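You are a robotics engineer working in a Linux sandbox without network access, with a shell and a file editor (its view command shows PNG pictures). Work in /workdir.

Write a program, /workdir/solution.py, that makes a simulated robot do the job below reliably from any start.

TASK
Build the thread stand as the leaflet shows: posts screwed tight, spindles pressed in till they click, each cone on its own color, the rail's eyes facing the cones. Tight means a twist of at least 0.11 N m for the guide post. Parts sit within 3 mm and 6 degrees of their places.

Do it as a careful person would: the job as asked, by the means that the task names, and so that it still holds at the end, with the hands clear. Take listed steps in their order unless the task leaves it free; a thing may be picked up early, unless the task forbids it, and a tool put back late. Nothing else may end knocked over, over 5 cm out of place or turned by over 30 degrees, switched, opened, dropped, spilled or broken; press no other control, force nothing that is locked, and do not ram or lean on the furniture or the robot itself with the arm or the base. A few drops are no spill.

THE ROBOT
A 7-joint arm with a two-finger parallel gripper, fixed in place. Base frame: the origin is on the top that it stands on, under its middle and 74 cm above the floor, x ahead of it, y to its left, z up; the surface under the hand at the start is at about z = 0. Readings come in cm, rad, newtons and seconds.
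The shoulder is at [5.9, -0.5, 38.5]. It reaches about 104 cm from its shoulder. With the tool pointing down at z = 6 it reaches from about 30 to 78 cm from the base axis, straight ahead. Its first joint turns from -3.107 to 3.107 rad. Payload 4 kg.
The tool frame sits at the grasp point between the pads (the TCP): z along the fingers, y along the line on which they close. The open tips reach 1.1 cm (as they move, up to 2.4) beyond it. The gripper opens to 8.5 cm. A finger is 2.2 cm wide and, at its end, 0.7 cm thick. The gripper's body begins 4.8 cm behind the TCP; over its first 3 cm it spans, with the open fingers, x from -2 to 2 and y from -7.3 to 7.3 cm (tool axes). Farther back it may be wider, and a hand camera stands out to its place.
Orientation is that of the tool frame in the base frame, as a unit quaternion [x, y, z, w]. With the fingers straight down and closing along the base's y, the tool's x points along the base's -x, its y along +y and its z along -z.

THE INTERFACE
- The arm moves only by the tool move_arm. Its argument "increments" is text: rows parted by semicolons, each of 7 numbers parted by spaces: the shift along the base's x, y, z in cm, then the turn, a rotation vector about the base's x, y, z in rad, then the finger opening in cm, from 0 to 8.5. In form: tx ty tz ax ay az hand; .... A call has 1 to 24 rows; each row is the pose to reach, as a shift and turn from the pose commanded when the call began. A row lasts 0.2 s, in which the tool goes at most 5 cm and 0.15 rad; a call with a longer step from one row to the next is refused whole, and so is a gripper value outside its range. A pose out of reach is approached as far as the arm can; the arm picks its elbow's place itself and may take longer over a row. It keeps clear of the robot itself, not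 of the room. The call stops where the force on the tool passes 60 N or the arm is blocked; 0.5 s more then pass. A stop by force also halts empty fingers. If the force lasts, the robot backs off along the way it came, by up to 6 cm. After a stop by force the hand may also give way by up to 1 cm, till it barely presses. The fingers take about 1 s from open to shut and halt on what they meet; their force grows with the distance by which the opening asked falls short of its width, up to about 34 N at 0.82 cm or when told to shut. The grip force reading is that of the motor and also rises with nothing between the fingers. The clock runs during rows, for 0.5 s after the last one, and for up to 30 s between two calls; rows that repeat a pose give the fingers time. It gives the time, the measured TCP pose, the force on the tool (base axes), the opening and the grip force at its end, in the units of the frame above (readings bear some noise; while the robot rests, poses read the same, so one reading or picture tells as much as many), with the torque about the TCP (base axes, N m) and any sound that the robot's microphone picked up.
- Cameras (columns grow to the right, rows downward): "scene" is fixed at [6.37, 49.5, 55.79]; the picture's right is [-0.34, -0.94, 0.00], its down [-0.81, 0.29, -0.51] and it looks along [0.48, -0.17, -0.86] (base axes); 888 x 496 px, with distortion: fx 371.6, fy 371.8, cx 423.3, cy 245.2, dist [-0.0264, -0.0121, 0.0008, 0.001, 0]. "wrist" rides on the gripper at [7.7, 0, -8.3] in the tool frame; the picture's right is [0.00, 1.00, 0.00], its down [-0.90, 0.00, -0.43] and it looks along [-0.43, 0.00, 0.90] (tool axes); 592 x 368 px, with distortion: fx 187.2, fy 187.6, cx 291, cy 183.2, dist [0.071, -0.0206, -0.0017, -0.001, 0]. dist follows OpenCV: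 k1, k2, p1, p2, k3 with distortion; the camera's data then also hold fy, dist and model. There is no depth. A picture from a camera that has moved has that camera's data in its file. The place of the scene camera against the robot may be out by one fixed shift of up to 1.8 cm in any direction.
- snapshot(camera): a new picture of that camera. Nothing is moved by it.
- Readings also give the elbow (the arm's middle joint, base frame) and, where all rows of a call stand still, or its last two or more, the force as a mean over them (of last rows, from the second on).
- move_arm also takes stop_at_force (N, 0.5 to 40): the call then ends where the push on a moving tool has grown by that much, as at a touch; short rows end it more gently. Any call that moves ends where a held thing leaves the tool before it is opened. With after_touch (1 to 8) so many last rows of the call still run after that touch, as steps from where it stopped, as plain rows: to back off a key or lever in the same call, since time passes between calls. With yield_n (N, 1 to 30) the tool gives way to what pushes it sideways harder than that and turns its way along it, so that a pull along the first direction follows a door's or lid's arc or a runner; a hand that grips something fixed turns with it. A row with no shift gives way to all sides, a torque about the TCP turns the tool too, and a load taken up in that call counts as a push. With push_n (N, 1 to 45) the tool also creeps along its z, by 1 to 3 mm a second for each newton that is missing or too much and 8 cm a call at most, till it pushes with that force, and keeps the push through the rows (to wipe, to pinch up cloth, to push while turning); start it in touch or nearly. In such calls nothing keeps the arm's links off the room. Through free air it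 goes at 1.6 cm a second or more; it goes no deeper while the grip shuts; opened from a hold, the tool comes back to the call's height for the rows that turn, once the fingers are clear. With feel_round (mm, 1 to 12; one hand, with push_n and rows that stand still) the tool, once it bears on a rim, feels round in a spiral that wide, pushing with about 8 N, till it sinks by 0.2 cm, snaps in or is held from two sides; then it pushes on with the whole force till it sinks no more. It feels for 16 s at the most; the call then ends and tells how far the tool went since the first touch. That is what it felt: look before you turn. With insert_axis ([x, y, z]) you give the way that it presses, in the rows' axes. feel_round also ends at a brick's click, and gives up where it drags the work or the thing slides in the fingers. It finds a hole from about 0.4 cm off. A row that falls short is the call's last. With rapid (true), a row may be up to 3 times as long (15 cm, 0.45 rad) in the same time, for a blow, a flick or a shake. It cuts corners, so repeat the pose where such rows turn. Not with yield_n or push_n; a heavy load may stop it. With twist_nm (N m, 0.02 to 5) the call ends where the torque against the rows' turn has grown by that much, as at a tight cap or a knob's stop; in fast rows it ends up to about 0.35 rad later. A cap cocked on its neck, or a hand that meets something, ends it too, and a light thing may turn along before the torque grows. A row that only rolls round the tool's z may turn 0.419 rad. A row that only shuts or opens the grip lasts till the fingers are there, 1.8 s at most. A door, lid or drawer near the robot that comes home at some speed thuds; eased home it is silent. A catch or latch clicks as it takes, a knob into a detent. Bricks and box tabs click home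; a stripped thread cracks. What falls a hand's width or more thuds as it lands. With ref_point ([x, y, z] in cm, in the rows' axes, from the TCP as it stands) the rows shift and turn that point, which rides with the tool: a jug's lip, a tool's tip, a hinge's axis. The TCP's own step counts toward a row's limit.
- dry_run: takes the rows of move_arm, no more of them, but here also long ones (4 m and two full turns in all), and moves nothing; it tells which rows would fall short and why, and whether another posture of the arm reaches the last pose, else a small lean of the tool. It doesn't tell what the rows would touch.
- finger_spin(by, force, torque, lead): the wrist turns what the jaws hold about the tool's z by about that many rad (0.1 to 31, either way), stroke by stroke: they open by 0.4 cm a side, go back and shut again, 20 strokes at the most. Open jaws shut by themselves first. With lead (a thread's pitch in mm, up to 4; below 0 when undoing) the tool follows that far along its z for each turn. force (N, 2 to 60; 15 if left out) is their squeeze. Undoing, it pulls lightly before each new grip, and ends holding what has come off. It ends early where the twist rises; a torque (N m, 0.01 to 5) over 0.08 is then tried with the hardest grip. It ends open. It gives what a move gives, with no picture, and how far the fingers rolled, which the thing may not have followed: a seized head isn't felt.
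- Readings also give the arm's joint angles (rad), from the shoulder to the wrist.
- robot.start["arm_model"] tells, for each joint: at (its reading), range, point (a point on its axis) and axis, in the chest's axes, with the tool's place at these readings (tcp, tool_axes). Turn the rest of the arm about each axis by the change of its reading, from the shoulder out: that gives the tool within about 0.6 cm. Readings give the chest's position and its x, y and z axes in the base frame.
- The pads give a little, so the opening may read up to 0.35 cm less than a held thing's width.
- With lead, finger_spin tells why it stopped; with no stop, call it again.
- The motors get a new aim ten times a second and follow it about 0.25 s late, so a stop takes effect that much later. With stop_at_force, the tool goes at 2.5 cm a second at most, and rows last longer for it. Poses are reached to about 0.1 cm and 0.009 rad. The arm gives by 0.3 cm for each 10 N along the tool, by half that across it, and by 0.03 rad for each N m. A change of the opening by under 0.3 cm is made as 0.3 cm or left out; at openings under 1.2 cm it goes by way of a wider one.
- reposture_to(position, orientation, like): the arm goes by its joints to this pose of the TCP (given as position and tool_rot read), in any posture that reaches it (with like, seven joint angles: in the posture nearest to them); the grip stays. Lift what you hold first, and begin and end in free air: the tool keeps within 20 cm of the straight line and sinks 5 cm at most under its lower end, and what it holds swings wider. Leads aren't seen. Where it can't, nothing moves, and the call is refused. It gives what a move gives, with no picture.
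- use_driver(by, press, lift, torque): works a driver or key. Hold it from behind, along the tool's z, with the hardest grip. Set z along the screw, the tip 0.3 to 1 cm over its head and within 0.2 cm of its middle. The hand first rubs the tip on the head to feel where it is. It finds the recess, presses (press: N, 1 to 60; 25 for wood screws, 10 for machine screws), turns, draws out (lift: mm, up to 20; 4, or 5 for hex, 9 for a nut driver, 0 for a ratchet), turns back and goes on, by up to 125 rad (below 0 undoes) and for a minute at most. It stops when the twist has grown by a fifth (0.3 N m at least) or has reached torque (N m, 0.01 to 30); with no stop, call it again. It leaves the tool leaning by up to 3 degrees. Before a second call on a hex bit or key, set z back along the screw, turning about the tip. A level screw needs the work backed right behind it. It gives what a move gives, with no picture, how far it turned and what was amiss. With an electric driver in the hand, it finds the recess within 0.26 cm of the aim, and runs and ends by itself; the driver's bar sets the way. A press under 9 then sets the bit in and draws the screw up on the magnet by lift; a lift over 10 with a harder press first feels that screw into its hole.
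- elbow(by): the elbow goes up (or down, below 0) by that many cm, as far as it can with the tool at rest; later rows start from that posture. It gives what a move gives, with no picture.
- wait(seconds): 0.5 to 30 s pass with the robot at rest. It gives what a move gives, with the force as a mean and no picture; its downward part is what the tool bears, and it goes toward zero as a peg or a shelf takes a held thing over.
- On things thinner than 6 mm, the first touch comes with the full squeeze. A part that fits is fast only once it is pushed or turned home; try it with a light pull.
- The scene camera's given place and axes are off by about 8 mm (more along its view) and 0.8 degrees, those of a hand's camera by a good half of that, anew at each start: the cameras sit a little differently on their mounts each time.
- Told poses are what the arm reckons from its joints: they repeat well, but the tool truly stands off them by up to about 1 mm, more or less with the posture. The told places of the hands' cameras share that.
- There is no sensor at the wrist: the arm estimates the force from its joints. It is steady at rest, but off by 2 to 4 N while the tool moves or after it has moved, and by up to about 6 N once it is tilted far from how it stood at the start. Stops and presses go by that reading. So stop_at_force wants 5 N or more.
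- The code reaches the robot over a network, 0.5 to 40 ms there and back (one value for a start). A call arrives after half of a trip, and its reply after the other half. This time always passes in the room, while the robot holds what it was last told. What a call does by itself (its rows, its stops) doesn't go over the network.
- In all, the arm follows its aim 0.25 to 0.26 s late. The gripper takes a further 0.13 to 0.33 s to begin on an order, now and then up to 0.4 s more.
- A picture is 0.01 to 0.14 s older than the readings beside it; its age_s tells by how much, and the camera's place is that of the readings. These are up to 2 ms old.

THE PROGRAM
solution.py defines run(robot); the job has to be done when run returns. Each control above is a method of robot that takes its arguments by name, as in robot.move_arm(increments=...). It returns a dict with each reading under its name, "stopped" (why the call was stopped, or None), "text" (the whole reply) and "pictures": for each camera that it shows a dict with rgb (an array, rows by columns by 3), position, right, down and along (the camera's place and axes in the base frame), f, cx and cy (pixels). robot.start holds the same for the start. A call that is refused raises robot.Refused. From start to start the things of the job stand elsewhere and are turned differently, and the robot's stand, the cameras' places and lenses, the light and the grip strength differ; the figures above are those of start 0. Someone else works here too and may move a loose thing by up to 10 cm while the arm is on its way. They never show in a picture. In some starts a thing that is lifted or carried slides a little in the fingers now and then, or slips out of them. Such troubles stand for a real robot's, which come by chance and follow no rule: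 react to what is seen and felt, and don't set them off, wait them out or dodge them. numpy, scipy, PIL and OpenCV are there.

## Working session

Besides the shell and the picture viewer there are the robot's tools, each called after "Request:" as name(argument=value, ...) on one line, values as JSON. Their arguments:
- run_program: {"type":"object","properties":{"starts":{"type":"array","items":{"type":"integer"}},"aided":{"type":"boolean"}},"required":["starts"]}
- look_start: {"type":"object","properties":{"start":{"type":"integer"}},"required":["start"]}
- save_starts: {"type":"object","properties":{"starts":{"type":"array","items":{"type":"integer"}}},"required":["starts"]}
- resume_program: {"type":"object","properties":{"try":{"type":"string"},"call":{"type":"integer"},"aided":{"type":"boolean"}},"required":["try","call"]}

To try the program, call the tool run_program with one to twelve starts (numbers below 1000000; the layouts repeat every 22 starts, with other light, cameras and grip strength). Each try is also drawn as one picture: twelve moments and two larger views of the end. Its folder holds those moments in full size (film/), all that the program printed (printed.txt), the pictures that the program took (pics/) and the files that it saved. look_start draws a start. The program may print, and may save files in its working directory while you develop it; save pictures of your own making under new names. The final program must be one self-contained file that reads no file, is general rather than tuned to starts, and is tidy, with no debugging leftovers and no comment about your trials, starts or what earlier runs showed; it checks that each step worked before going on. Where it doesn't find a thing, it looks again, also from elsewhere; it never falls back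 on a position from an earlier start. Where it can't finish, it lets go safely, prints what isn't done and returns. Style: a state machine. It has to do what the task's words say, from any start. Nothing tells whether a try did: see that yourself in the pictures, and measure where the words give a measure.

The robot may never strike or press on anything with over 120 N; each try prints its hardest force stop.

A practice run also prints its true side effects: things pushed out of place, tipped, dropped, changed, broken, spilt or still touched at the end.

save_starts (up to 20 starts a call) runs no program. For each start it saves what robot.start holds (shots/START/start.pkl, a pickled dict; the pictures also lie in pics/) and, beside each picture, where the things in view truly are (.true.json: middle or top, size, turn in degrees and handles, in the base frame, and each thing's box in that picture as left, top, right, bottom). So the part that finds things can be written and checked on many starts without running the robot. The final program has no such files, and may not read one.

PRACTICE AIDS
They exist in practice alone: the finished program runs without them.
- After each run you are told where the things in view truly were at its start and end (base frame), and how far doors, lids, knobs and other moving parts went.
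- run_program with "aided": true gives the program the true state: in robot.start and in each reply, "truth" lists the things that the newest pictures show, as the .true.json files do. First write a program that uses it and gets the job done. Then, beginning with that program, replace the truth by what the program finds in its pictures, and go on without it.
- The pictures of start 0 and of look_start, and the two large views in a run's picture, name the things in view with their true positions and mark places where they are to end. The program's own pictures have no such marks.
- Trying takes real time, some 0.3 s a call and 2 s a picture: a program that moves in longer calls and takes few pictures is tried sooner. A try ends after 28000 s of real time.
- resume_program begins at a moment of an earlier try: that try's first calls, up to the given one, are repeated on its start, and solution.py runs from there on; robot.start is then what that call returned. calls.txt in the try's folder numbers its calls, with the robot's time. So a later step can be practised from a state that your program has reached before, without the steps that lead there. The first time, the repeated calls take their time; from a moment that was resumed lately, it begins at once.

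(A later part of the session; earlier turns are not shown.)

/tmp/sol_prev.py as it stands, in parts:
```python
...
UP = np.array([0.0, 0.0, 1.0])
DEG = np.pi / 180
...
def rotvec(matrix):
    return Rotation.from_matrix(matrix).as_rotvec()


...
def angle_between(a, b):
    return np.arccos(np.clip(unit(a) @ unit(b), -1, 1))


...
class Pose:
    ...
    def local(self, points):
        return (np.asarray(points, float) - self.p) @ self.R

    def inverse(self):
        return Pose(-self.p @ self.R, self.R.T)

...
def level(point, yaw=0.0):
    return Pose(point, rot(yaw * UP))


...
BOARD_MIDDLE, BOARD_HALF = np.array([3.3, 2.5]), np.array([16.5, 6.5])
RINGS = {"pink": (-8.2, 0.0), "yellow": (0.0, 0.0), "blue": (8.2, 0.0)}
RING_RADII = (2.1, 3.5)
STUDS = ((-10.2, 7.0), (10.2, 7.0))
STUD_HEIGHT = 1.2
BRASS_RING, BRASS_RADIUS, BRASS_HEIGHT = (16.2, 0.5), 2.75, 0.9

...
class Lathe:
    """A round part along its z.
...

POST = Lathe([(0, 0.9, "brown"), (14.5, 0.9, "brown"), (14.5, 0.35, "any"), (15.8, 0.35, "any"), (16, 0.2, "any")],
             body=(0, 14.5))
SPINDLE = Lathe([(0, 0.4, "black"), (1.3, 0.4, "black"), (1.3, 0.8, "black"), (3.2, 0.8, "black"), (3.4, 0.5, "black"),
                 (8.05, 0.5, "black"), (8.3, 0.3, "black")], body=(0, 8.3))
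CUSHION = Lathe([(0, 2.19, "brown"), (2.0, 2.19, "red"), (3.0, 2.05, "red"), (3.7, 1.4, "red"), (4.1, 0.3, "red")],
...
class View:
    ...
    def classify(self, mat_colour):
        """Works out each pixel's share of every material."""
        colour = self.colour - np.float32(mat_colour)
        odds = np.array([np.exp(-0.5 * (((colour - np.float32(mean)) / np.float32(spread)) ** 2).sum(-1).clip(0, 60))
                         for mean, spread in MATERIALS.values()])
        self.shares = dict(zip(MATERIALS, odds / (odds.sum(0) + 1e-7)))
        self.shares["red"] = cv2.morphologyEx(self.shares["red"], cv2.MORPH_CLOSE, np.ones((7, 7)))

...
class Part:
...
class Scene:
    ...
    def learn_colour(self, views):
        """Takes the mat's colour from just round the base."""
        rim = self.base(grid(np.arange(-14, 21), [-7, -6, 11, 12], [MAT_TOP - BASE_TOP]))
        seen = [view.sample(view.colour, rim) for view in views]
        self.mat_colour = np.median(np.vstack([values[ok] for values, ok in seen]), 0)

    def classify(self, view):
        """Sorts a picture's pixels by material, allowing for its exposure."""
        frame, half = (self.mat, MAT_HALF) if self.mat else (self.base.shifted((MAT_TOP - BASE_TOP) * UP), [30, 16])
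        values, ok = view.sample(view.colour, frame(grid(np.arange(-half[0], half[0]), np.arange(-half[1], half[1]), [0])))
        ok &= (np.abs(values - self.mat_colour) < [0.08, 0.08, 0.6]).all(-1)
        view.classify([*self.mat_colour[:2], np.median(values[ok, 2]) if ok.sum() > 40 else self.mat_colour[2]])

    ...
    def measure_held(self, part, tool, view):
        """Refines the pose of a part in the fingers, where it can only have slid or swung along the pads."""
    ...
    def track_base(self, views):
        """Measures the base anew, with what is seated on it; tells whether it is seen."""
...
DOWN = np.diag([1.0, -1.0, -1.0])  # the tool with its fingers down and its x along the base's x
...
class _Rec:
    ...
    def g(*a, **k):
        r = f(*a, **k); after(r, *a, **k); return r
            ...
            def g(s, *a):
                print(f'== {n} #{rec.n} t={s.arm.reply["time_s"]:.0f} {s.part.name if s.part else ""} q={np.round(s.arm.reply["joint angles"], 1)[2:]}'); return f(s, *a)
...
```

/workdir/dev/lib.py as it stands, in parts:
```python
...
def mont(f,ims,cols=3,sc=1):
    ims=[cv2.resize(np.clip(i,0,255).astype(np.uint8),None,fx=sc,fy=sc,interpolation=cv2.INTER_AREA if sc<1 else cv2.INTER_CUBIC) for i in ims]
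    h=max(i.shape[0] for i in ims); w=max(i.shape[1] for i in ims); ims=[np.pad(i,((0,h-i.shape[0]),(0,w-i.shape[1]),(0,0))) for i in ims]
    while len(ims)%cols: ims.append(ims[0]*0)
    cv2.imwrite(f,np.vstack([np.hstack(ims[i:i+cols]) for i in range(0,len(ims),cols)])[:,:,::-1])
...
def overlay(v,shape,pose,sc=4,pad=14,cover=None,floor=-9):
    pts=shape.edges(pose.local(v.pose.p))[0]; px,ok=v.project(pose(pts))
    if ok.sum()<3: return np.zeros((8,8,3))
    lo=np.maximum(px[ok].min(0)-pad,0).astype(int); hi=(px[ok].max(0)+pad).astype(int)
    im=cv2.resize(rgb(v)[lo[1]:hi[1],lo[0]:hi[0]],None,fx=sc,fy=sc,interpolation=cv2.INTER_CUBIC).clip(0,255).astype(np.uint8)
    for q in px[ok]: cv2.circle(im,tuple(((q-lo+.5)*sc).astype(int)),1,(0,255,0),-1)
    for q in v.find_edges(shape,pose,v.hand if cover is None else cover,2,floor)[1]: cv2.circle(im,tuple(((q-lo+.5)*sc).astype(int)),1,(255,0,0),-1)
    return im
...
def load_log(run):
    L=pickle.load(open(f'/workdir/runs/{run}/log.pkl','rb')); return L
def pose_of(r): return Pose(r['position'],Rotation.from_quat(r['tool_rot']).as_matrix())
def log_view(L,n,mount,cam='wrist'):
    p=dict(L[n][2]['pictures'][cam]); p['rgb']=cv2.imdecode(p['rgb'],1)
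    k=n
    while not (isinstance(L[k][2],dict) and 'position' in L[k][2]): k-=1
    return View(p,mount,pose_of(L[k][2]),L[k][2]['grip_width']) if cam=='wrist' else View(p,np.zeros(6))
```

Request:
resume_program(try="015_start8", call=57, aided=true)

```text
start 8: the program ran to its end; ended at 163 s after 77 calls; force stops 0; side effects: stand post2 is still touched; picture: runs/016_start8/film.png
truly, at the start (base frame, cm): thread stand base middle [32.8, 45.2, 3.2], turned 136.0 degrees; quilting cone middle [8.4, 71.8, 6.0], turned -8.0 degrees; quilting cone middle [13.4, 49.3, 6.0], turned -127.0 degrees; quilting cone middle [27.9, 79.4, 6.0], turned 175.0 degrees; thread guide rail middle [42.9, 58.3, 2.0], turned 156.0 degrees; round pincushion middle [32.0, 70.7, 3.4], turned 116.0 degrees; cone spindle middle [58.0, 35.2, 5.6], turned -44.0 degrees; cone spindle middle [52.7, 29.9, 5.6], turned -44.0 degrees; cone spindle middle [47.5, 24.5, 5.6], turned -44.0 degrees; guide post middle [60.2, 24.6, 9.3], turned -44.0 degrees; guide post middle [53.9, 18.2, 9.3], turned -44.0 degrees; thread stand leaflet middle [17.2, 19.0, 13.3], turned 130.0 degrees
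truly, at the end (base frame, cm): thread stand base middle [32.8, 45.2, 3.2], turned 136.0 degrees; quilting cone middle [8.4, 71.8, 6.0], turned -8.0 degrees; quilting cone middle [13.4, 49.3, 6.0], turned -127.0 degrees; quilting cone middle [27.9, 79.4, 6.0], turned 175.0 degrees; thread guide rail middle [42.9, 58.3, 2.0], turned 156.0 degrees; round pincushion middle [32.0, 70.7, 3.4], turned 116.0 degrees; cone spindle middle [58.0, 35.2, 5.6], turned -44.0 degrees; cone spindle middle [52.7, 29.9, 5.6], turned -44.0 degrees; cone spindle middle [47.5, 24.5, 5.6], turned -44.0 degrees; guide post middle [60.2, 24.6, 9.3], turned -44.0 degrees; guide post middle [39.5, 32.6, 13.5], turned -29.0 degrees; thread stand project board middle [35.9, 48.4, 1.4], turned 136.0 degrees; thread stand leaflet middle [17.2, 19.0, 13.3], turned 130.0 degrees
12 -0.16 18.21] down [ 0.15 -0.16 17.88] [-0.8, -0.3, 8.4] up 18.19 -0.3 real 2.1 6.4 
[ 0.2 -0.2] above [ 0.24 -0.25 18.26] down [ 0.21 -0.22 17.89] [-1.0, -1.8, 8.6] up 18.17 -1.7 real 2.2 5.4 
[ 0.2 -0.1] above [ 0.18 -0.09 18.23] down [ 0.24 -0.08 17.88] [-0.3, -1.4, 6.4] up 18.22 -1.8 real 2.4 5.3 
[ 0.1 -0.1] above [ 0.07 -0.13 18.19] down [ 0.11 -0.03 17.88] [-0.6, -1.1, 6.9] up 18.2 -1.3 real 2.1 5.8 
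[ 0.  -0.1] above [ 0.   -0.19 18.22] down [ 0.02 -0.12 17.88] [-0.1, -0.9, 8.6] up 18.21 -2.1 real 2.2 5.9 
[-0.1 -0.1] above [-0.07 -0.06 18.22] down [-0.04 -0.02 17.88] [-0.9, -1.2, 8.3] up 18.22 -1.7 real 2.9 5.6 
[-0.2 -0.1] above [-0.16 -0.15 18.21] down [-0.19 -0.08 17.88] [-0.4, -1.2, 9.6] up 18.17 -0.9 real 1.9 4.9 
[-0.2  0. ] above [-0.19  0.06 18.28] down [-0.21  0.06 17.88] [-0.3, -1.1, 7.0] up 18.18 -1.7 real 2.1 5.9 
[-0.1  0. ] above [-0.08  0.04 18.28] down [-0.09  0.09 17.87] [-0.4, -1.1, 6.5] up 18.26 -1.3 real 2.0 4.9 
[0. 0.] above [ 0.04  0.01 18.19] down [ 0.02  0.04 17.85] [-0.3, -1.7, 9.2] up 18.17 -1.9 real 2.0 5.5 
[0.1 0. ] above [ 0.04 -0.06 18.25] down [ 0.07  0.   17.86] [-1.3, 0.1, 8.3] up 18.23 -1.8 real 1.9 4.6 
[0.2 0. ] above [ 0.11  0.01 18.2 ] down [ 0.12  0.03 17.86] [-0.8, -2.3, 7.6] up 18.18 -0.9 real 1.9 5.0 
[0.2 0.1] above [ 0.25  0.1  18.24] down [ 0.27  0.11 17.87] [-0.8, -2.0, 8.4] up 18.21 -1.3 real 2.0 6.2 
[0.1 0.1] above [ 0.1   0.08 18.19] down [ 0.19  0.16 17.87] [0.1, -1.4, 8.7] up 18.17 -1.8 real 2.5 6.7 
[0.  0.1] above [-0.02  0.08 18.24] down [-0.03  0.07 17.87] [-0.5, -2.6, 7.1] up 18.24 -0.3 real 2.8 7.1 
[-0.1  0.1] above [-0.05  0.07 18.13] down [-0.03  0.12 17.88] [-1.3, -0.6, 7.0] up 18.17 -2.5 real 4.1 7.5 
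[-0.2  0.1] above [-0.18  0.08 18.17] down [-0.2   0.13 17.87] [-1.1, -0.1, 6.6] up 18.22 -0.3 real 2.9 7.0 
[-0.2  0.2] above [-0.27  0.1  18.2 ] down [-0.22  0.19 17.85] [-0.9, -2.1, 8.1] up 18.17 -1.7 real 2.4 5.6 
[-0.1  0.2] above [-0.1   0.24 18.25] down [-0.11  0.23 17.86] [-0.6, -1.6, 4.2] up 18.21 -1.5 real 3.2 5.0 
[0.  0.2] above [-0.01  0.24 18.19] down [-0.04  0.2  17.85] [-1.5, -0.8, 5.5] up 18.22 -0.9 real 1.8 4.5 
[0.1 0.2] above [ 0.02  0.21 18.19] down [ 0.03  0.19 17.86] [-1.1, -1.4, 8.0] up 18.16 -1.1 real 2.9 5.3 
[0.2 0.2] above [ 0.18  0.1  18.28] down [ 0.18  0.19 17.84] [-1.6, -2.8, 7.4] up 18.26 -1.6 real 2.8 4.9 
snap 1.0127229690551758 [('thread stand base', [32.8, 45.2, 3.2], 0), ('guide post', [60.2, 24.6, 9.3], 0), ('guide post', [39.5, 32.6, 13.5], 3)]
```

```bash
cd /workdir; head -5 runs/016_start8/printed.txt | cut -c1-170; for r in 011 012 013; do echo "--- $r"; grep -v "^ *$" runs/${r}_start5/printed.txt | cut -c1-200 | head -36; done
```

```text
[39.24, 32.61, 18.27] 2.648599147796631
[-0.2 -0.2] above [-0.09 -0.24 18.22] down [-0.1  -0.19 17.9 ] [-0.4, -1.8, 8.3] up 18.19 -0.3 real 2.0 5.0 
[-0.1 -0.2] above [-0.09 -0.26 18.17] down [-0.12 -0.16 17.89] [-1.0, -2.5, 7.7] up 18.17 -1.9 real 1.9 5.0 
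[ 0.  -0.2] above [ 0.04 -0.17 18.22] down [ 0.06 -0.15 17.9 ] [-0.8, -1.8, 6.4] up 18.23 -0.3 real 1.9 4.7 
[ 0.1 -0.2] above [ 0.12 -0.16 18.21] down [ 0.15 -0.16 17.88] [-0.8, -0.3, 8.4] up 18.19 -0.3 real 2.1 6.4 
--- 011
rel [0, 0, 9] 151.8 [46.62, 30.25, 25.93] F [0.7, -0.5, -0.9] w 3.04 0.0  
go err [-0.01 -0.09 -0.02] [ 0.     0.    -0.002] 156.1 [67.54, 21.91, 14.08] F [0.1, 0.5, -1.3] w 3.56 0.0  
still 157.6 [67.54, 21.91, 14.07] F [-0.1, 0.5, -1.3] w 1.81 35.8  
rel [0, 0, 12] 159.3 [67.43, 22.0, 26.06] F [0.4, -0.6, -0.3] w 1.81 36.1  
go err [0.028 0.023 0.   ] [-0.004  0.     0.   ] 164.4 [32.44, 44.87, 18.22] F [-0.4, -0.9, 0.2] w 1.81 35.5  
rel [0, 0, -1.2] 166.2 [32.39, 44.83, 17.08] F [-0.1, -2.8, 3.3] w 1.81 36.0  
push 10 167.7 [32.4, 44.83, 17.08] F [-2.0, -4.9, 10.2] w 1.81 35.9  
spin 230.0 [32.32, 44.75, 16.99] F [-0.5, -1.3, -1.3] w 2.65 0.0  {'fingers rolled': 15.882, 'strokes': 6}
spin 284.6 [32.42, 44.83, 16.89] F [0.4, -0.8, -0.8] w 2.76 0.1 the twist at the wrist rose to the torque asked for {'fingers rolled': 9.041, 'strokes': 5}
    [([40.4, 43.0, 3.2], 135.0, 0), ([32.4, 44.8, 11.9], -44.0, 0), ([46.7, 30.3, 11.9], -141.0, 0)]
rel [0, 0, 9] 285.9 [32.39, 44.82, 25.95] F [1.5, -1.1, -2.9] w 3.04 0.1  
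still 294.0 [54.71, 22.01, 7.36] F [-0.3, -2.5, -0.3] w 0.99 35.5  
rel [0, 0, 4] 295.3 [54.75, 22.0, 11.4] F [-0.3, -0.7, -2.8] w 0.99 35.5  
go err [-0.015 -0.01   0.01 ] [0.    0.    0.001] 302.4 [50.3, 36.58, 10.08] F [-0.6, -1.2, 0.7] w 0.99 35.4  
rel [0, 0, -1.8] 304.0 [50.26, 36.61, 9.74] F [-0.4, -0.8, 1.7] w 0.99 36.2 stopped in row 5: the force on the tool changed by as much a 
push 12 307.5 [50.25, 36.6, 8.7] F [0.2, -0.4, 0.4] w 0.99 35.7 stopped in row 2: it sank and bears again, or is held from t {'the tool went since the first touch': [-0.02, -0.01, -1.07]}
push 20 309.0 [50.34, 36.67, 8.63] F [-4.9, -4.6, 20.1] w 0.99 36.3  
push 30 310.5 [50.3, 36.61, 8.48] F [-10.2, -8.0, 31.3] w 0.99 35.7  {'heard': 'snap'}
still 312.2 [50.27, 36.59, 8.47] F [0.1, 0.3, 0.8] w 2.56 0.2  
rel [0, 0, 17] 314.7 [50.3, 36.59, 23.69] F [0.9, -0.3, -0.6] w 2.56 0.1  
still 320.2 [60.09, 27.35, 7.31] F [0.5, -1.6, 1.4] w 0.99 36.5  
rel [0, 0, 4] 321.5 [60.12, 27.32, 11.39] F [0.8, -2.6, -3.8] w 0.99 35.6  
go err [ 0.01 -0.01 -0.05] [-0.001 -0.003 -0.002] 327.5 [44.56, 42.44, 10.02] F [-1.4, -1.3, -0.8] w 0.99 35.7  
rel [0, 0, -1.8] 329.8 [44.54, 42.44, 8.58] F [-2.7, -2.9, 5.9] w 0.99 35.3  
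push 20 331.3 [44.53, 42.43, 8.49] F [-6.8, -7.8, 19.7] w 0.99 36.0  {'heard': 'snap'}
still 333.2 [44.53, 42.43, 8.48] F [-1.4, -1.3, 0.9] w 2.56 0.0  
rel [0, 0, 17] 334.9 [44.53, 42.43, 24.45] F [0.5, -1.6, -0.7] w 2.56 0.0  
still 340.4 [65.41, 32.67, 7.32] F [0.3, -1.6, -0.8] w 0.99 36.0  
rel [0, 0, 4] 341.9 [65.38, 32.66, 11.36] F [0.2, 0.2, -1.8] w 0.99 35.7  
go err [ 0.095  0.    -0.01 ] [-0.007 -0.005  0.003] 348.6 [38.88, 48.31, 10.06] F [-1.6, -2.4, 0.3] w 0.99 35.7  
rel [0, 0, -1.8] 350.2 [38.81, 48.33, 9.62] F [-0.4, -1.7, 1.7] w 0.99 35.6 stopped in row 5: the force on the tool changed by as much a 
push 12 367.9 [38.78, 48.24, 8.6] F [3.9, 2.2, 5.9] w 0.99 35.9  {'the tool went since the first touch': [-0.04, -0.09, -0.02]}
push 20 369.4 [38.75, 48.3, 8.48] F [1.7, -1.7, 19.4] w 0.99 35.8  {'heard': 'snap'}
still 371.1 [38.75, 48.3, 8.47] F [0.9, -1.5, -0.4] w 2.56 0.1  
rel [0, 0, 17] 372.8 [38.36, 47.71, 24.04] F [1.7, -0.9, -0.8] w 2.56 0.0  
    [([40.4, 43.0, 3.2], 135.0, 0), ([38.8, 48.3, 6.8], -44.0, 0), ([44.5, 42.4, 6.8], -46.0, 0), ([50.3, 36.6, 6.8], -46.0, 0)]
--- 012
go err [-0.04 -0.13  0.05] [ 0.006 -0.001 -0.004] 266.9 [19.16, 47.87, 7.65] F [0.4, -1.6, -0.5] w 7.04 0.1  
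[1.182, 0.901, -0.19, 1.682, 0.274, 0.579, -0.232]
still 268.7 [19.21, 47.96, 7.65] F [0.1, -2.2, 0.3] w 4.52 34.6  
    [([21.9, 84.9, 6.0], -129.0, 0), ([19.2, 48.0, 6.0], 109.0, 0), ([36.1, 72.3, 6.0], -151.0, 0), ([38.7, 48.3, 6.8], -45.0, 0), ([44.5, 42.4, 6.9], -54.0, 0), ([50.3, 36.6, 6.8], -46.0, 0)]
    [([21.9, 84.9, 6.0], -129.0, 0), ([19.3, 48.0, 32.0], 109.0, 0), ([36.1, 72.3, 6.0], -151.0, 0)]
go err [-0.01  0.01  0.01] [ 0.004 -0.    -0.006] 276.3 [44.54, 42.46, 18.21] F [1.1, -1.0, 0.0] w 4.52 34.7  
rel [0, 0, -8.5] 281.9 [44.57, 42.45, 10.26] F [0.8, -1.5, 0.2] w 4.52 35.2 stopped in row 24: the force on the tool changed by as much  
    [([21.9, 84.9, 6.0], -129.0, 0), ([44.6, 42.5, 8.6], 79.0, 0), ([36.1, 72.3, 6.0], -151.0, 0)]
still 283.0 [44.46, 42.39, 10.27] F [1.3, -1.2, -0.2] w 5.64 0.0  
    [([21.9, 84.9, 6.0], -129.0, 0), ([44.5, 42.4, 8.6], 79.0, 0), ([36.1, 72.3, 6.0], -151.0, 0)]
go err [-0.12  0.02  0.01] [-0.004  0.001 -0.001] 293.1 [35.98, 72.32, 7.61] F [-1.9, -2.7, -1.5] w 7.04 0.0  
[1.121, 1.267, -0.168, 0.798, 0.218, 0.744, -0.105]
still 295.0 [36.15, 72.31, 7.58] F [-1.8, -2.2, -0.5] w 4.52 34.8  
    [([21.9, 84.9, 6.0], -129.0, 0), ([44.5, 42.4, 8.6], 79.0, 0), ([36.1, 72.3, 6.0], -151.0, 0), ([38.7, 48.3, 6.8], -45.0, 0), ([44.5, 42.4, 6.9], -54.0, 0), ([50.3, 36.6, 6.8], -46.0, 0)]
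    [([21.9, 84.9, 6.0], -129.0, 0), ([44.5, 42.4, 8.6], 79.0, 0), ([34.7, 69.2, 31.4], -151.0, 0)]
go err [-0.005  0.006  0.   ] [0.002 0.002 0.001] 302.5 [38.57, 48.53, 18.2] F [-0.5, -0.5, -1.0] w 4.52 35.2  
rel [0, 0, -8.5] 308.2 [38.65, 48.46, 10.17] F [-0.2, -1.9, 0.5] w 4.52 34.9 stopped in row 24: the force on the tool changed by as much  
    [([21.9, 84.9, 6.0], -129.0, 0), ([44.5, 42.4, 8.6], 79.0, 0), ([38.6, 48.5, 8.6], -173.0, 0)]
still 309.4 [38.63, 48.48, 10.17] F [-0.3, -1.3, 0.1] w 5.64 0.1  
    [([21.9, 84.9, 6.0], -129.0, 0), ([44.5, 42.4, 8.6], 79.0, 0), ([38.6, 48.5, 8.6], -173.0, 0)]
go err [ 0.04 -0.05  0.  ] [0.003 0.003 0.002] 318.4 [21.94, 84.85, 7.6] F [-1.4, -2.1, -1.9] w 7.04 0.0  
[1.323, 1.332, -0.175, 0.813, 0.349, 0.349, -0.209]
still 320.4 [21.9, 84.82, 7.57] F [-0.8, -1.3, -1.1] w 4.61 35.1  
    [([21.9, 84.9, 6.0], -130.0, 0), ([44.5, 42.4, 8.6], 79.0, 0), ([38.6, 48.5, 8.6], -173.0, 0), ([50.3, 36.6, 6.8], -46.0, 0)]
    [([14.9, 90.6, 2.2], -133.0, 94), ([44.5, 42.4, 8.6], 79.0, 0), ([38.6, 48.5, 8.6], -173.0, 0)]
go err [-0.015 -0.04   0.05 ] [-0.006 -0.007 -0.004] 329.1 [50.3, 36.55, 18.25] F [0.8, -2.9, -2.4] w 0.0 28.0  
rel [0, 0, -8.5] 333.1 [50.24, 36.67, 12.96] F [-1.8, -1.7, -0.4] w 0.0 25.8 stopped in row 17: the force on the tool changed by as much  
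    [([15.0, 90.6, 2.2], -133.0, 94), ([44.5, 42.4, 8.6], 79.0, 0), ([38.6, 48.5, 8.6], -173.0, 0)]
still 334.6 [50.44, 36.59, 12.89] F [2.4, -0.6, -3.4] w 5.56 0.1  
    [([15.0, 90.6, 2.2], -133.0, 94), ([44.5, 42.4, 8.6], 79.0, 0), ([38.6, 48.5, 8.6], -173.0, 0)]
--- 013
    [([32.4, 44.8, 11.9], -44.0, 0), ([46.7, 30.3, 11.9], -141.0, 0)]
go err [-0.11 -0.11 -0.46] [-0.01   0.007 -0.001] 296.6 [44.49, 70.74, 4.04] F [0.3, -1.7, -0.4] w 6.57 0.0  
still 298.6 [44.47, 70.72, 4.03] F [0.0, -1.7, -0.5] w 4.35 35.2  
go err [-0.03  0.03 -0.02] [0. 0. 0.] 302.8 [26.97, 60.03, 6.48] F [-0.4, -1.4, -1.1] w 4.35 34.8  
rel [0, 0, -2.5] 305.7 [26.98, 60.06, 4.01] F [-0.9, -2.6, 1.9] w 4.35 35.0  
still 306.8 [26.97, 59.98, 3.95] F [-0.2, -1.3, -1.0] w 6.52 0.0  
rel [0, 0, 6] 307.9 [26.96, 59.96, 9.95] F [0.8, -1.8, -0.9] w 6.52 0.0  
go err [-0.07  0.03 -0.02] [-0.011 -0.    -0.003] 310.0 [26.93, 60.03, 9.48] F [1.6, 0.2, 0.7] w 6.52 0.1  
    [([27.1, 60.2, 3.4], 144.0, 0)]
go err [ 0.02 -0.02 -0.01] [ 0.004 -0.     0.003] 311.8 [27.02, 59.98, 4.49] F [0.8, -0.3, 0.1] w 6.52 0.0  
still 313.8 [26.99, 60.01, 4.45] F [0.7, -1.4, 0.0] w 4.33 34.8  
    [([27.1, 60.2, 3.4], 144.0, 0)]
rel [0, 0, 6] 315.1 [27.02, 60.03, 10.52] F [-1.0, -1.8, -0.6] w 2.44 0.9 stopped in row 3: the held thing left the tool; the commande 
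go err [-0.063 -0.028  0.04 ] [ 0.004 -0.005 -0.006] 317.1 [32.77, 53.62, 9.04] F [0.0, -1.6, -0.1] w 0.0 22.2  
rel [0, 0, -2.4] 320.8 [32.78, 53.63, 6.58] F [1.0, -0.7, 1.9] w 0.0 22.0  
    [([27.2, 60.2, 3.4], 145.0, 0)]
still 323.2 [32.77, 53.54, 6.52] F [-0.7, -1.8, -0.2] w 6.01 0.0  
    [([27.2, 60.2, 3.4], 145.0, 0)]
rel [0, 0, 20] 325.4 [32.76, 53.54, 26.58] F [0.4, -1.2, -0.5] w 6.01 0.1  
go err [0.025 0.009 0.   ] [0.    0.    0.006] 332.5 [48.83, 55.8, 3.85] F [-0.6, -2.0, -0.1] w 4.0 0.1  
still 333.9 [48.83, 55.8, 3.85] F [-0.6, -2.0, 0.1] w 2.39 35.7  
    [([51.8, 54.3, 2.0], 135.0, 0)]
go err [-0.085 -0.071 -0.11 ] [-0.002  0.001  0.   ] 336.0 [48.72, 55.72, 24.74] F [1.0, -1.0, -1.4] w 2.39 36.0  
    [([51.7, 54.2, 22.9], 135.0, 0)]
go err [0.029 0.023 0.04 ] [-0.002  0.005 -0.001] 338.9 [37.36, 39.88, 22.99] F [-0.8, -0.1, -0.2] w 2.39 35.5  
    [([40.3, 38.3, 21.1], 134.0, 0)]
rel [0, 0, -2.4] 341.7 [37.4, 39.88, 21.94] F [-0.7, -1.6, 1.4] w 2.39 36.0 stopped in row 11: the force on the tool changed by as much  
    [([40.4, 38.3, 19.9], 134.0, 4)]
rel [0, 0, -1.0] 343.7 [37.4, 39.89, 21.97] F [-1.3, -1.6, 1.0] w 2.39 35.5 stopped in row 7: the force on the tool changed by as much a 
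    [([40.4, 38.3, 19.9], 134.0, 4)]
rel [0, 0, -1.0] 345.6 [37.41, 39.87, 21.96] F [-1.0, -2.4, 0.6] w 2.39 36.2 stopped in row 7: the force on the tool changed by as much a 
    [([40.4, 38.3, 19.9], 134.0, 4)]
still 346.8 [37.39, 39.89, 21.94] F [-0.8, -1.3, -0.9] w 4.0 0.1  
rel [0, 0, 6] 348.6 [37.3, 39.91, 27.79] F [-0.4, -2.2, -0.4] w 4.0 0.0  
    [([40.4, 38.3, 19.9], 134.0, 4)]
```

```bash
cd /workdir; cp /tmp/sol_prev.py solution.py; python3 - <<'EOF'
import re
f='src/20_shapes.py'; s=open(f).read()
old=s[s.index('POST = Lathe('):s.index('SPINDLE = Lathe(')]
s=s.replace(old,'''POST = Lathe([(0, 0.9, "any"), (1.6, 0.9, "brown"), (14.5, 0.9, "brown"), (14.5, 0.4, "any"), (15.85, 0.4, "any"),
              (16, 0.25, "any")], body=(1.6, 14.5), marks=[(1.6, 0.9, 0.3, -1, "brown")])
''')
s=s.replace('RINGS = {"pink": (-8.2, 0.0), "yellow": (0.0, 0.0), "blue": (8.2, 0.0)}','RINGS = {"pink": (-8.21, 0.0), "yellow": (0.0, 0.0), "blue": (8.21, 0.0)}')
s=s.replace('STUDS = ((-10.2, 7.0), (10.2, 7.0))','STUDS = ((-10.21, 7.02), (10.21, 7.02))')
s=s.replace('(16.2, 0.5), 2.75, 0.9','(16.15, 0.5), 2.75, 0.8')
s=s.replace('(8.05, 0.5, "black"), (8.3, 0.3, "black")','(8.05, 0.5, "black"), (8.3, 0.25, "black")')
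open(f,'w').write(s)
EOF
ls runs/016_start8/pics | tail -4
cat > /tmp/a5.py <<'EOF'
exec(open('/workdir/dev/lib.py').read())
L=load_log('015_start8')
mount=np.array([0.03,-0.38,0.27,-0.0052,-0.0011,-0.0035])
S=Scene(); S.mount=mount; S.base=level([36.96,44.68,3.95],135.55*DEG)
vs=[log_view(L,n,mount) for n in (9,13,18,22)]; S.learn_colour(vs)
ims=[]
for n,sh,h,seat,zg in ((57,POST,12.8,STUDS[0],54),(79,POST,12.8,STUDS[1],0),(89,POST,12.8,STUDS[1],0),(98,POST,12.8,STUDS[1],0),(108,POST,12.8,STUDS[1],0),(161,SPINDLE,5.95,RINGS['pink'],0),(189,SPINDLE,5.95,RINGS['yellow'],0),(219,SPINDLE,5.95,RINGS['blue'],0)):
    v=log_view(L,n,mount); S.classify(v)
    if n==161: S.base=level([35.53,44.73,3.95],137.*DEG)
    S.track_base([v])
    p=Part('x',sh); g=Pose([0,0,h],DOWN); p.pose=v.tool@g
    q=S.measure_held(p,v.tool,v); G=v.tool.inverse()@p.pose
    T=min([t for t in L[n][2]['truth'] if 'post' in t['name'] or 'spindle' in t['name']],key=lambda t:np.linalg.norm(p.middle-t['centre']))
    print(n,f'q {q:.2f} foot',G.p,'atTCP',G([0,0,h]),'rot',rotvec(G.R@g.R.T)/DEG,'err',p.middle-T['centre'],f'tilt {angle_between(p.pose.axis,UP)/DEG:.1f}/{T["tilt"]}','seat',S.base([*seat,0])[:2])
    for k in range(n+1,n+12):
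        if L[k][0]=='move_arm' and len(L[k][1])>1: print('      ',k,S.base.local((pose_of(L[k][2])@G).p)-[*seat,0])
        if L[k][0]=='snapshot': break
    ims.append(overlay(v,sh,p.pose,5))
mont('v/a.png',ims,8,1)
EOF
OMP_NUM_THREADS=1 python3 /tmp/a5.py
```

```text
069_wrist.json
069_wrist.png
156_wrist.json
156_wrist.png
57 q 0.75 foot [-0.09   0.085 12.759] atTCP [-0.016  0.08  -0.041] rot [-0.024 -0.33  -0.   ] err [ 0.072 -0.003  0.061] tilt 0.2/0 seat [39.345 32.554]
       59 [-0.043  0.045  0.411]
       60 [-0.043  0.045  0.411]
79 q 0.79 foot [ 0.096  0.016 12.808] atTCP [0.004 0.019 0.008] rot [ 0.014  0.412 -0.   ] err [ 0.005 -0.026  0.012] tilt 0.1/0 seat [24.725 46.832]
       85 [-0.123 -0.663  1.173]
       87 [-0.134 -0.546  1.101]
89 q 0.82 foot [-0.03   0.013 12.798] atTCP [-0.045  0.057 -0.002] rot [ 0.196  0.068 -0.   ] err [-0.033 -0.06  -0.117] tilt 1.8/1 seat [24.744 46.805]
       94 [-0.114 -0.578  1.087]
       96 [-0.105 -0.636  1.043]
98 q 0.79 foot [-0.182 -0.006 12.759] atTCP [-0.008  0.037 -0.039] rot [ 0.19  -0.776  0.001] err [-0.047 -0.054 -0.08 ] tilt 1.0/0 seat [24.74 46.81]
       104 [-0.196 -0.709  1.116]
       106 [-0.085 -0.714  1.045]
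108 q 0.78 foot [-0.831  0.026 12.887] atTCP [0.111 0.023 0.122] rot [-0.015 -4.219 -0.   ] err [-0.04  -0.077 -0.116] tilt 2.0/1 seat [24.738 46.819]
       114 [-0.223 -0.702  1.063]
       116 [-0.129 -0.666  0.207]
       118 [ 0.225 -0.563  1.775]
161 q 0.75 foot [-0.002  0.034  5.944] atTCP [ 0.052  0.036 -0.006] rot [ 0.015 -0.518  0.   ] err [ 0.041 -0.045  0.056] tilt 0.0/0 seat [41.538 39.165]
       163 [-0.016  0.001 -0.164]
       165 [-0.012  0.127 -1.156]
189 q 0.75 foot [-0.068  0.067  5.874] atTCP [ 0.042  0.053 -0.075] rot [-0.134 -1.063 -0.001] err [ 0.079 -0.002  0.126] tilt 0.7/1 seat [35.506 44.674]
       194 [ 0.022  0.005 -0.074]
       196 [-0.027  0.022 -1.093]
219 q 0.86 foot [-0.044  0.054  5.833] atTCP [ 0.008  0.053 -0.117] rot [-0.009 -0.501 -0.   ] err [ 0.013 -0.022  0.067] tilt 0.3/0 seat [29.529 50.276]
       224 [-0.053  0.014 -0.133]
       226 [ 0.023  0.091 -1.303]
```

View /workdir/v/a.png

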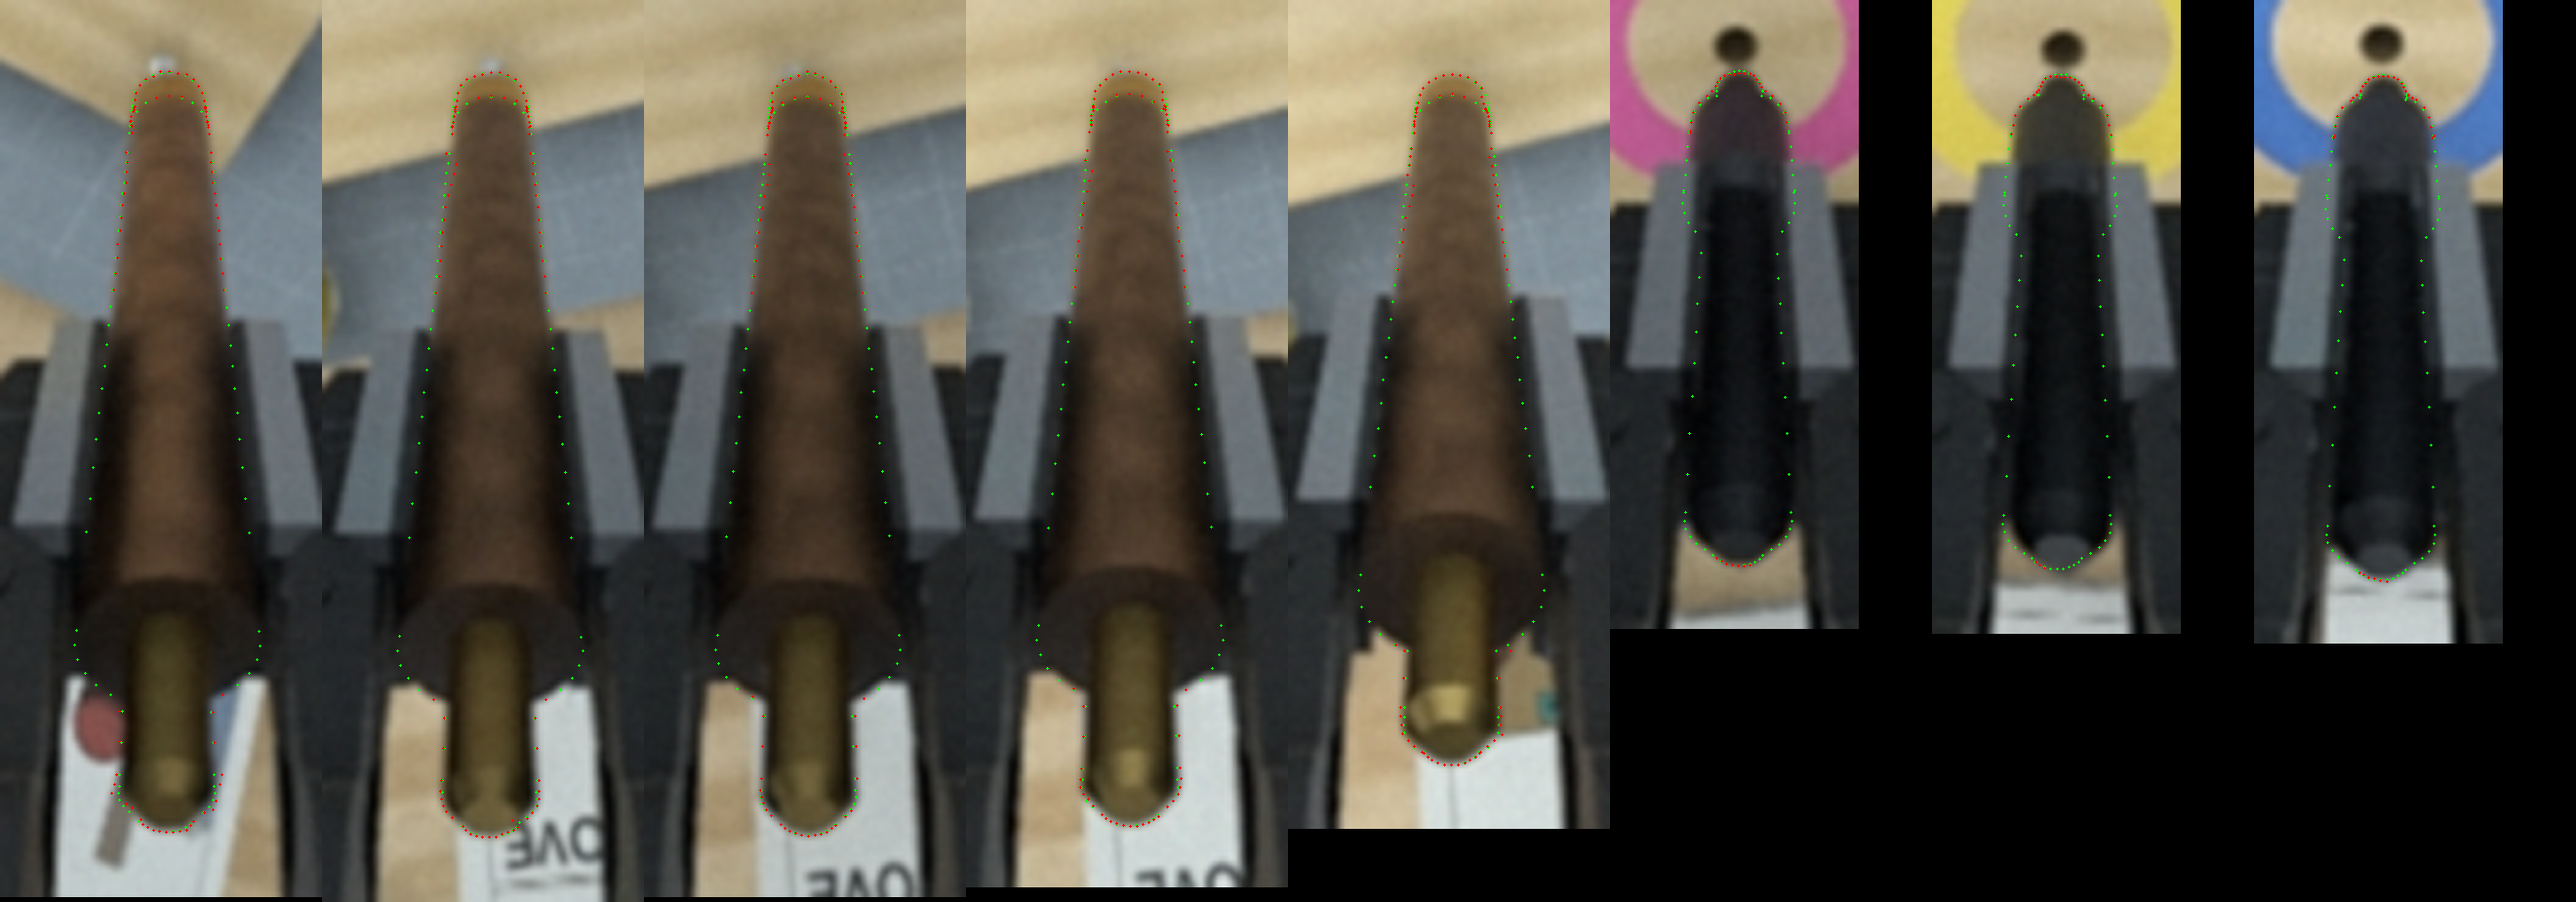

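```bash
cd /workdir; cat > /tmp/a6.py <<'EOF'
exec(open('/workdir/dev/lib.py').read())
L=load_log('015_start8')
mount=np.array([0.03,-0.38,0.27,-0.0052,-0.0011,-0.0035])
S=Scene(); S.mount=mount; S.base=level([36.96,44.68,3.95],135.55*DEG)
vs=[log_view(L,n,mount) for n in (9,13,18,22)]; S.learn_colour(vs)
print({t['name']:t['size'] for t in L[9][2]['truth']+L[18][2]['truth']})
ims=[]
for nm,sh in (('a',SPINDLE),('b',Lathe([(0, 0.28, "black"),(0.15, 0.4, "black"), (1.3, 0.4, "black"), (1.3, 0.8, "black"), (3.2, 0.8, "black"), (3.4, 0.5, "black"),(8.05, 0.5, "black"), (8.3, 0.3, "black")], body=(0, 8.3)))):
  for n,seat in ((161,RINGS['pink']),(189,RINGS['yellow']),(219,RINGS['blue'])):
    h=5.95
    v=log_view(L,n,mount); S.classify(v)
    if n==161: S.base=level([35.53,44.73,3.95],137.*DEG)
    S.track_base([v])
    p=Part('x',sh); g=Pose([0,0,h],DOWN); p.pose=v.tool@g
    q=S.measure_held(p,v.tool,v); G=v.tool.inverse()@p.pose
    print(nm,n,f'q {q:.2f} foot',G.p,'atTCP',G([0,0,h]),'rot',rotvec(G.R@g.R.T)/DEG, [S.base.local((pose_of(L[k][2])@G).p)-[*seat,0] for k in (n+2+3*(n>170),n+4+3*(n>170))])
    ims.append(overlay(v,sh,p.pose,14,10)[:520])
mont('v/a.png',ims,3,1)
EOF
OMP_NUM_THREADS=1 python3 /tmp/a6.py
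```

```text
{'thread stand base': [33.0, 13.0, 3.8], 'quilting cone': [5.4, 5.1, 9.4], 'thread guide rail': [23.2, 4.5, 1.3], 'round pincushion': [4.4, 4.4, 4.1], 'cone spindle': [1.6, 1.6, 8.3], 'guide post': [1.8, 1.8, 16.0], 'thread stand project board': [88.0, 38.0, 2.7], 'thread stand leaflet': [42.0, 19.3, 26.5]}
a 161 q 0.75 foot [-0.002  0.034  5.944] atTCP [ 0.052  0.036 -0.006] rot [ 0.015 -0.518  0.   ] [array([-0.016,  0.001, -0.164]), array([-0.012,  0.127, -1.156])]
a 189 q 0.75 foot [-0.068  0.067  5.874] atTCP [ 0.042  0.053 -0.075] rot [-0.134 -1.063 -0.001] [array([ 0.022,  0.005, -0.074]), array([-0.027,  0.022, -1.093])]
a 219 q 0.86 foot [-0.044  0.054  5.833] atTCP [ 0.008  0.053 -0.117] rot [-0.009 -0.501 -0.   ] [array([-0.053,  0.014, -0.133]), array([ 0.023,  0.091, -1.303])]
b 161 q 0.76 foot [0.027 0.032 6.022] atTCP [0.013 0.034 0.072] rot [ 0.021  0.141 -0.   ] [array([-0.022, -0.028, -0.241]), array([-0.018,  0.094, -1.231])]
b 189 q 0.75 foot [-0.048  0.07   5.963] atTCP [-0.004  0.057  0.013] rot [-0.129 -0.429 -0.   ] [array([ 0.018, -0.016, -0.163]), array([-0.031,  0.002, -1.183])]
b 219 q 0.86 foot [-0.013  0.054  5.914] atTCP [-0.032  0.049 -0.036] rot [-0.046  0.185  0.   ] [array([-0.054, -0.018, -0.213]), array([ 0.022,  0.06 , -1.383])]
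```

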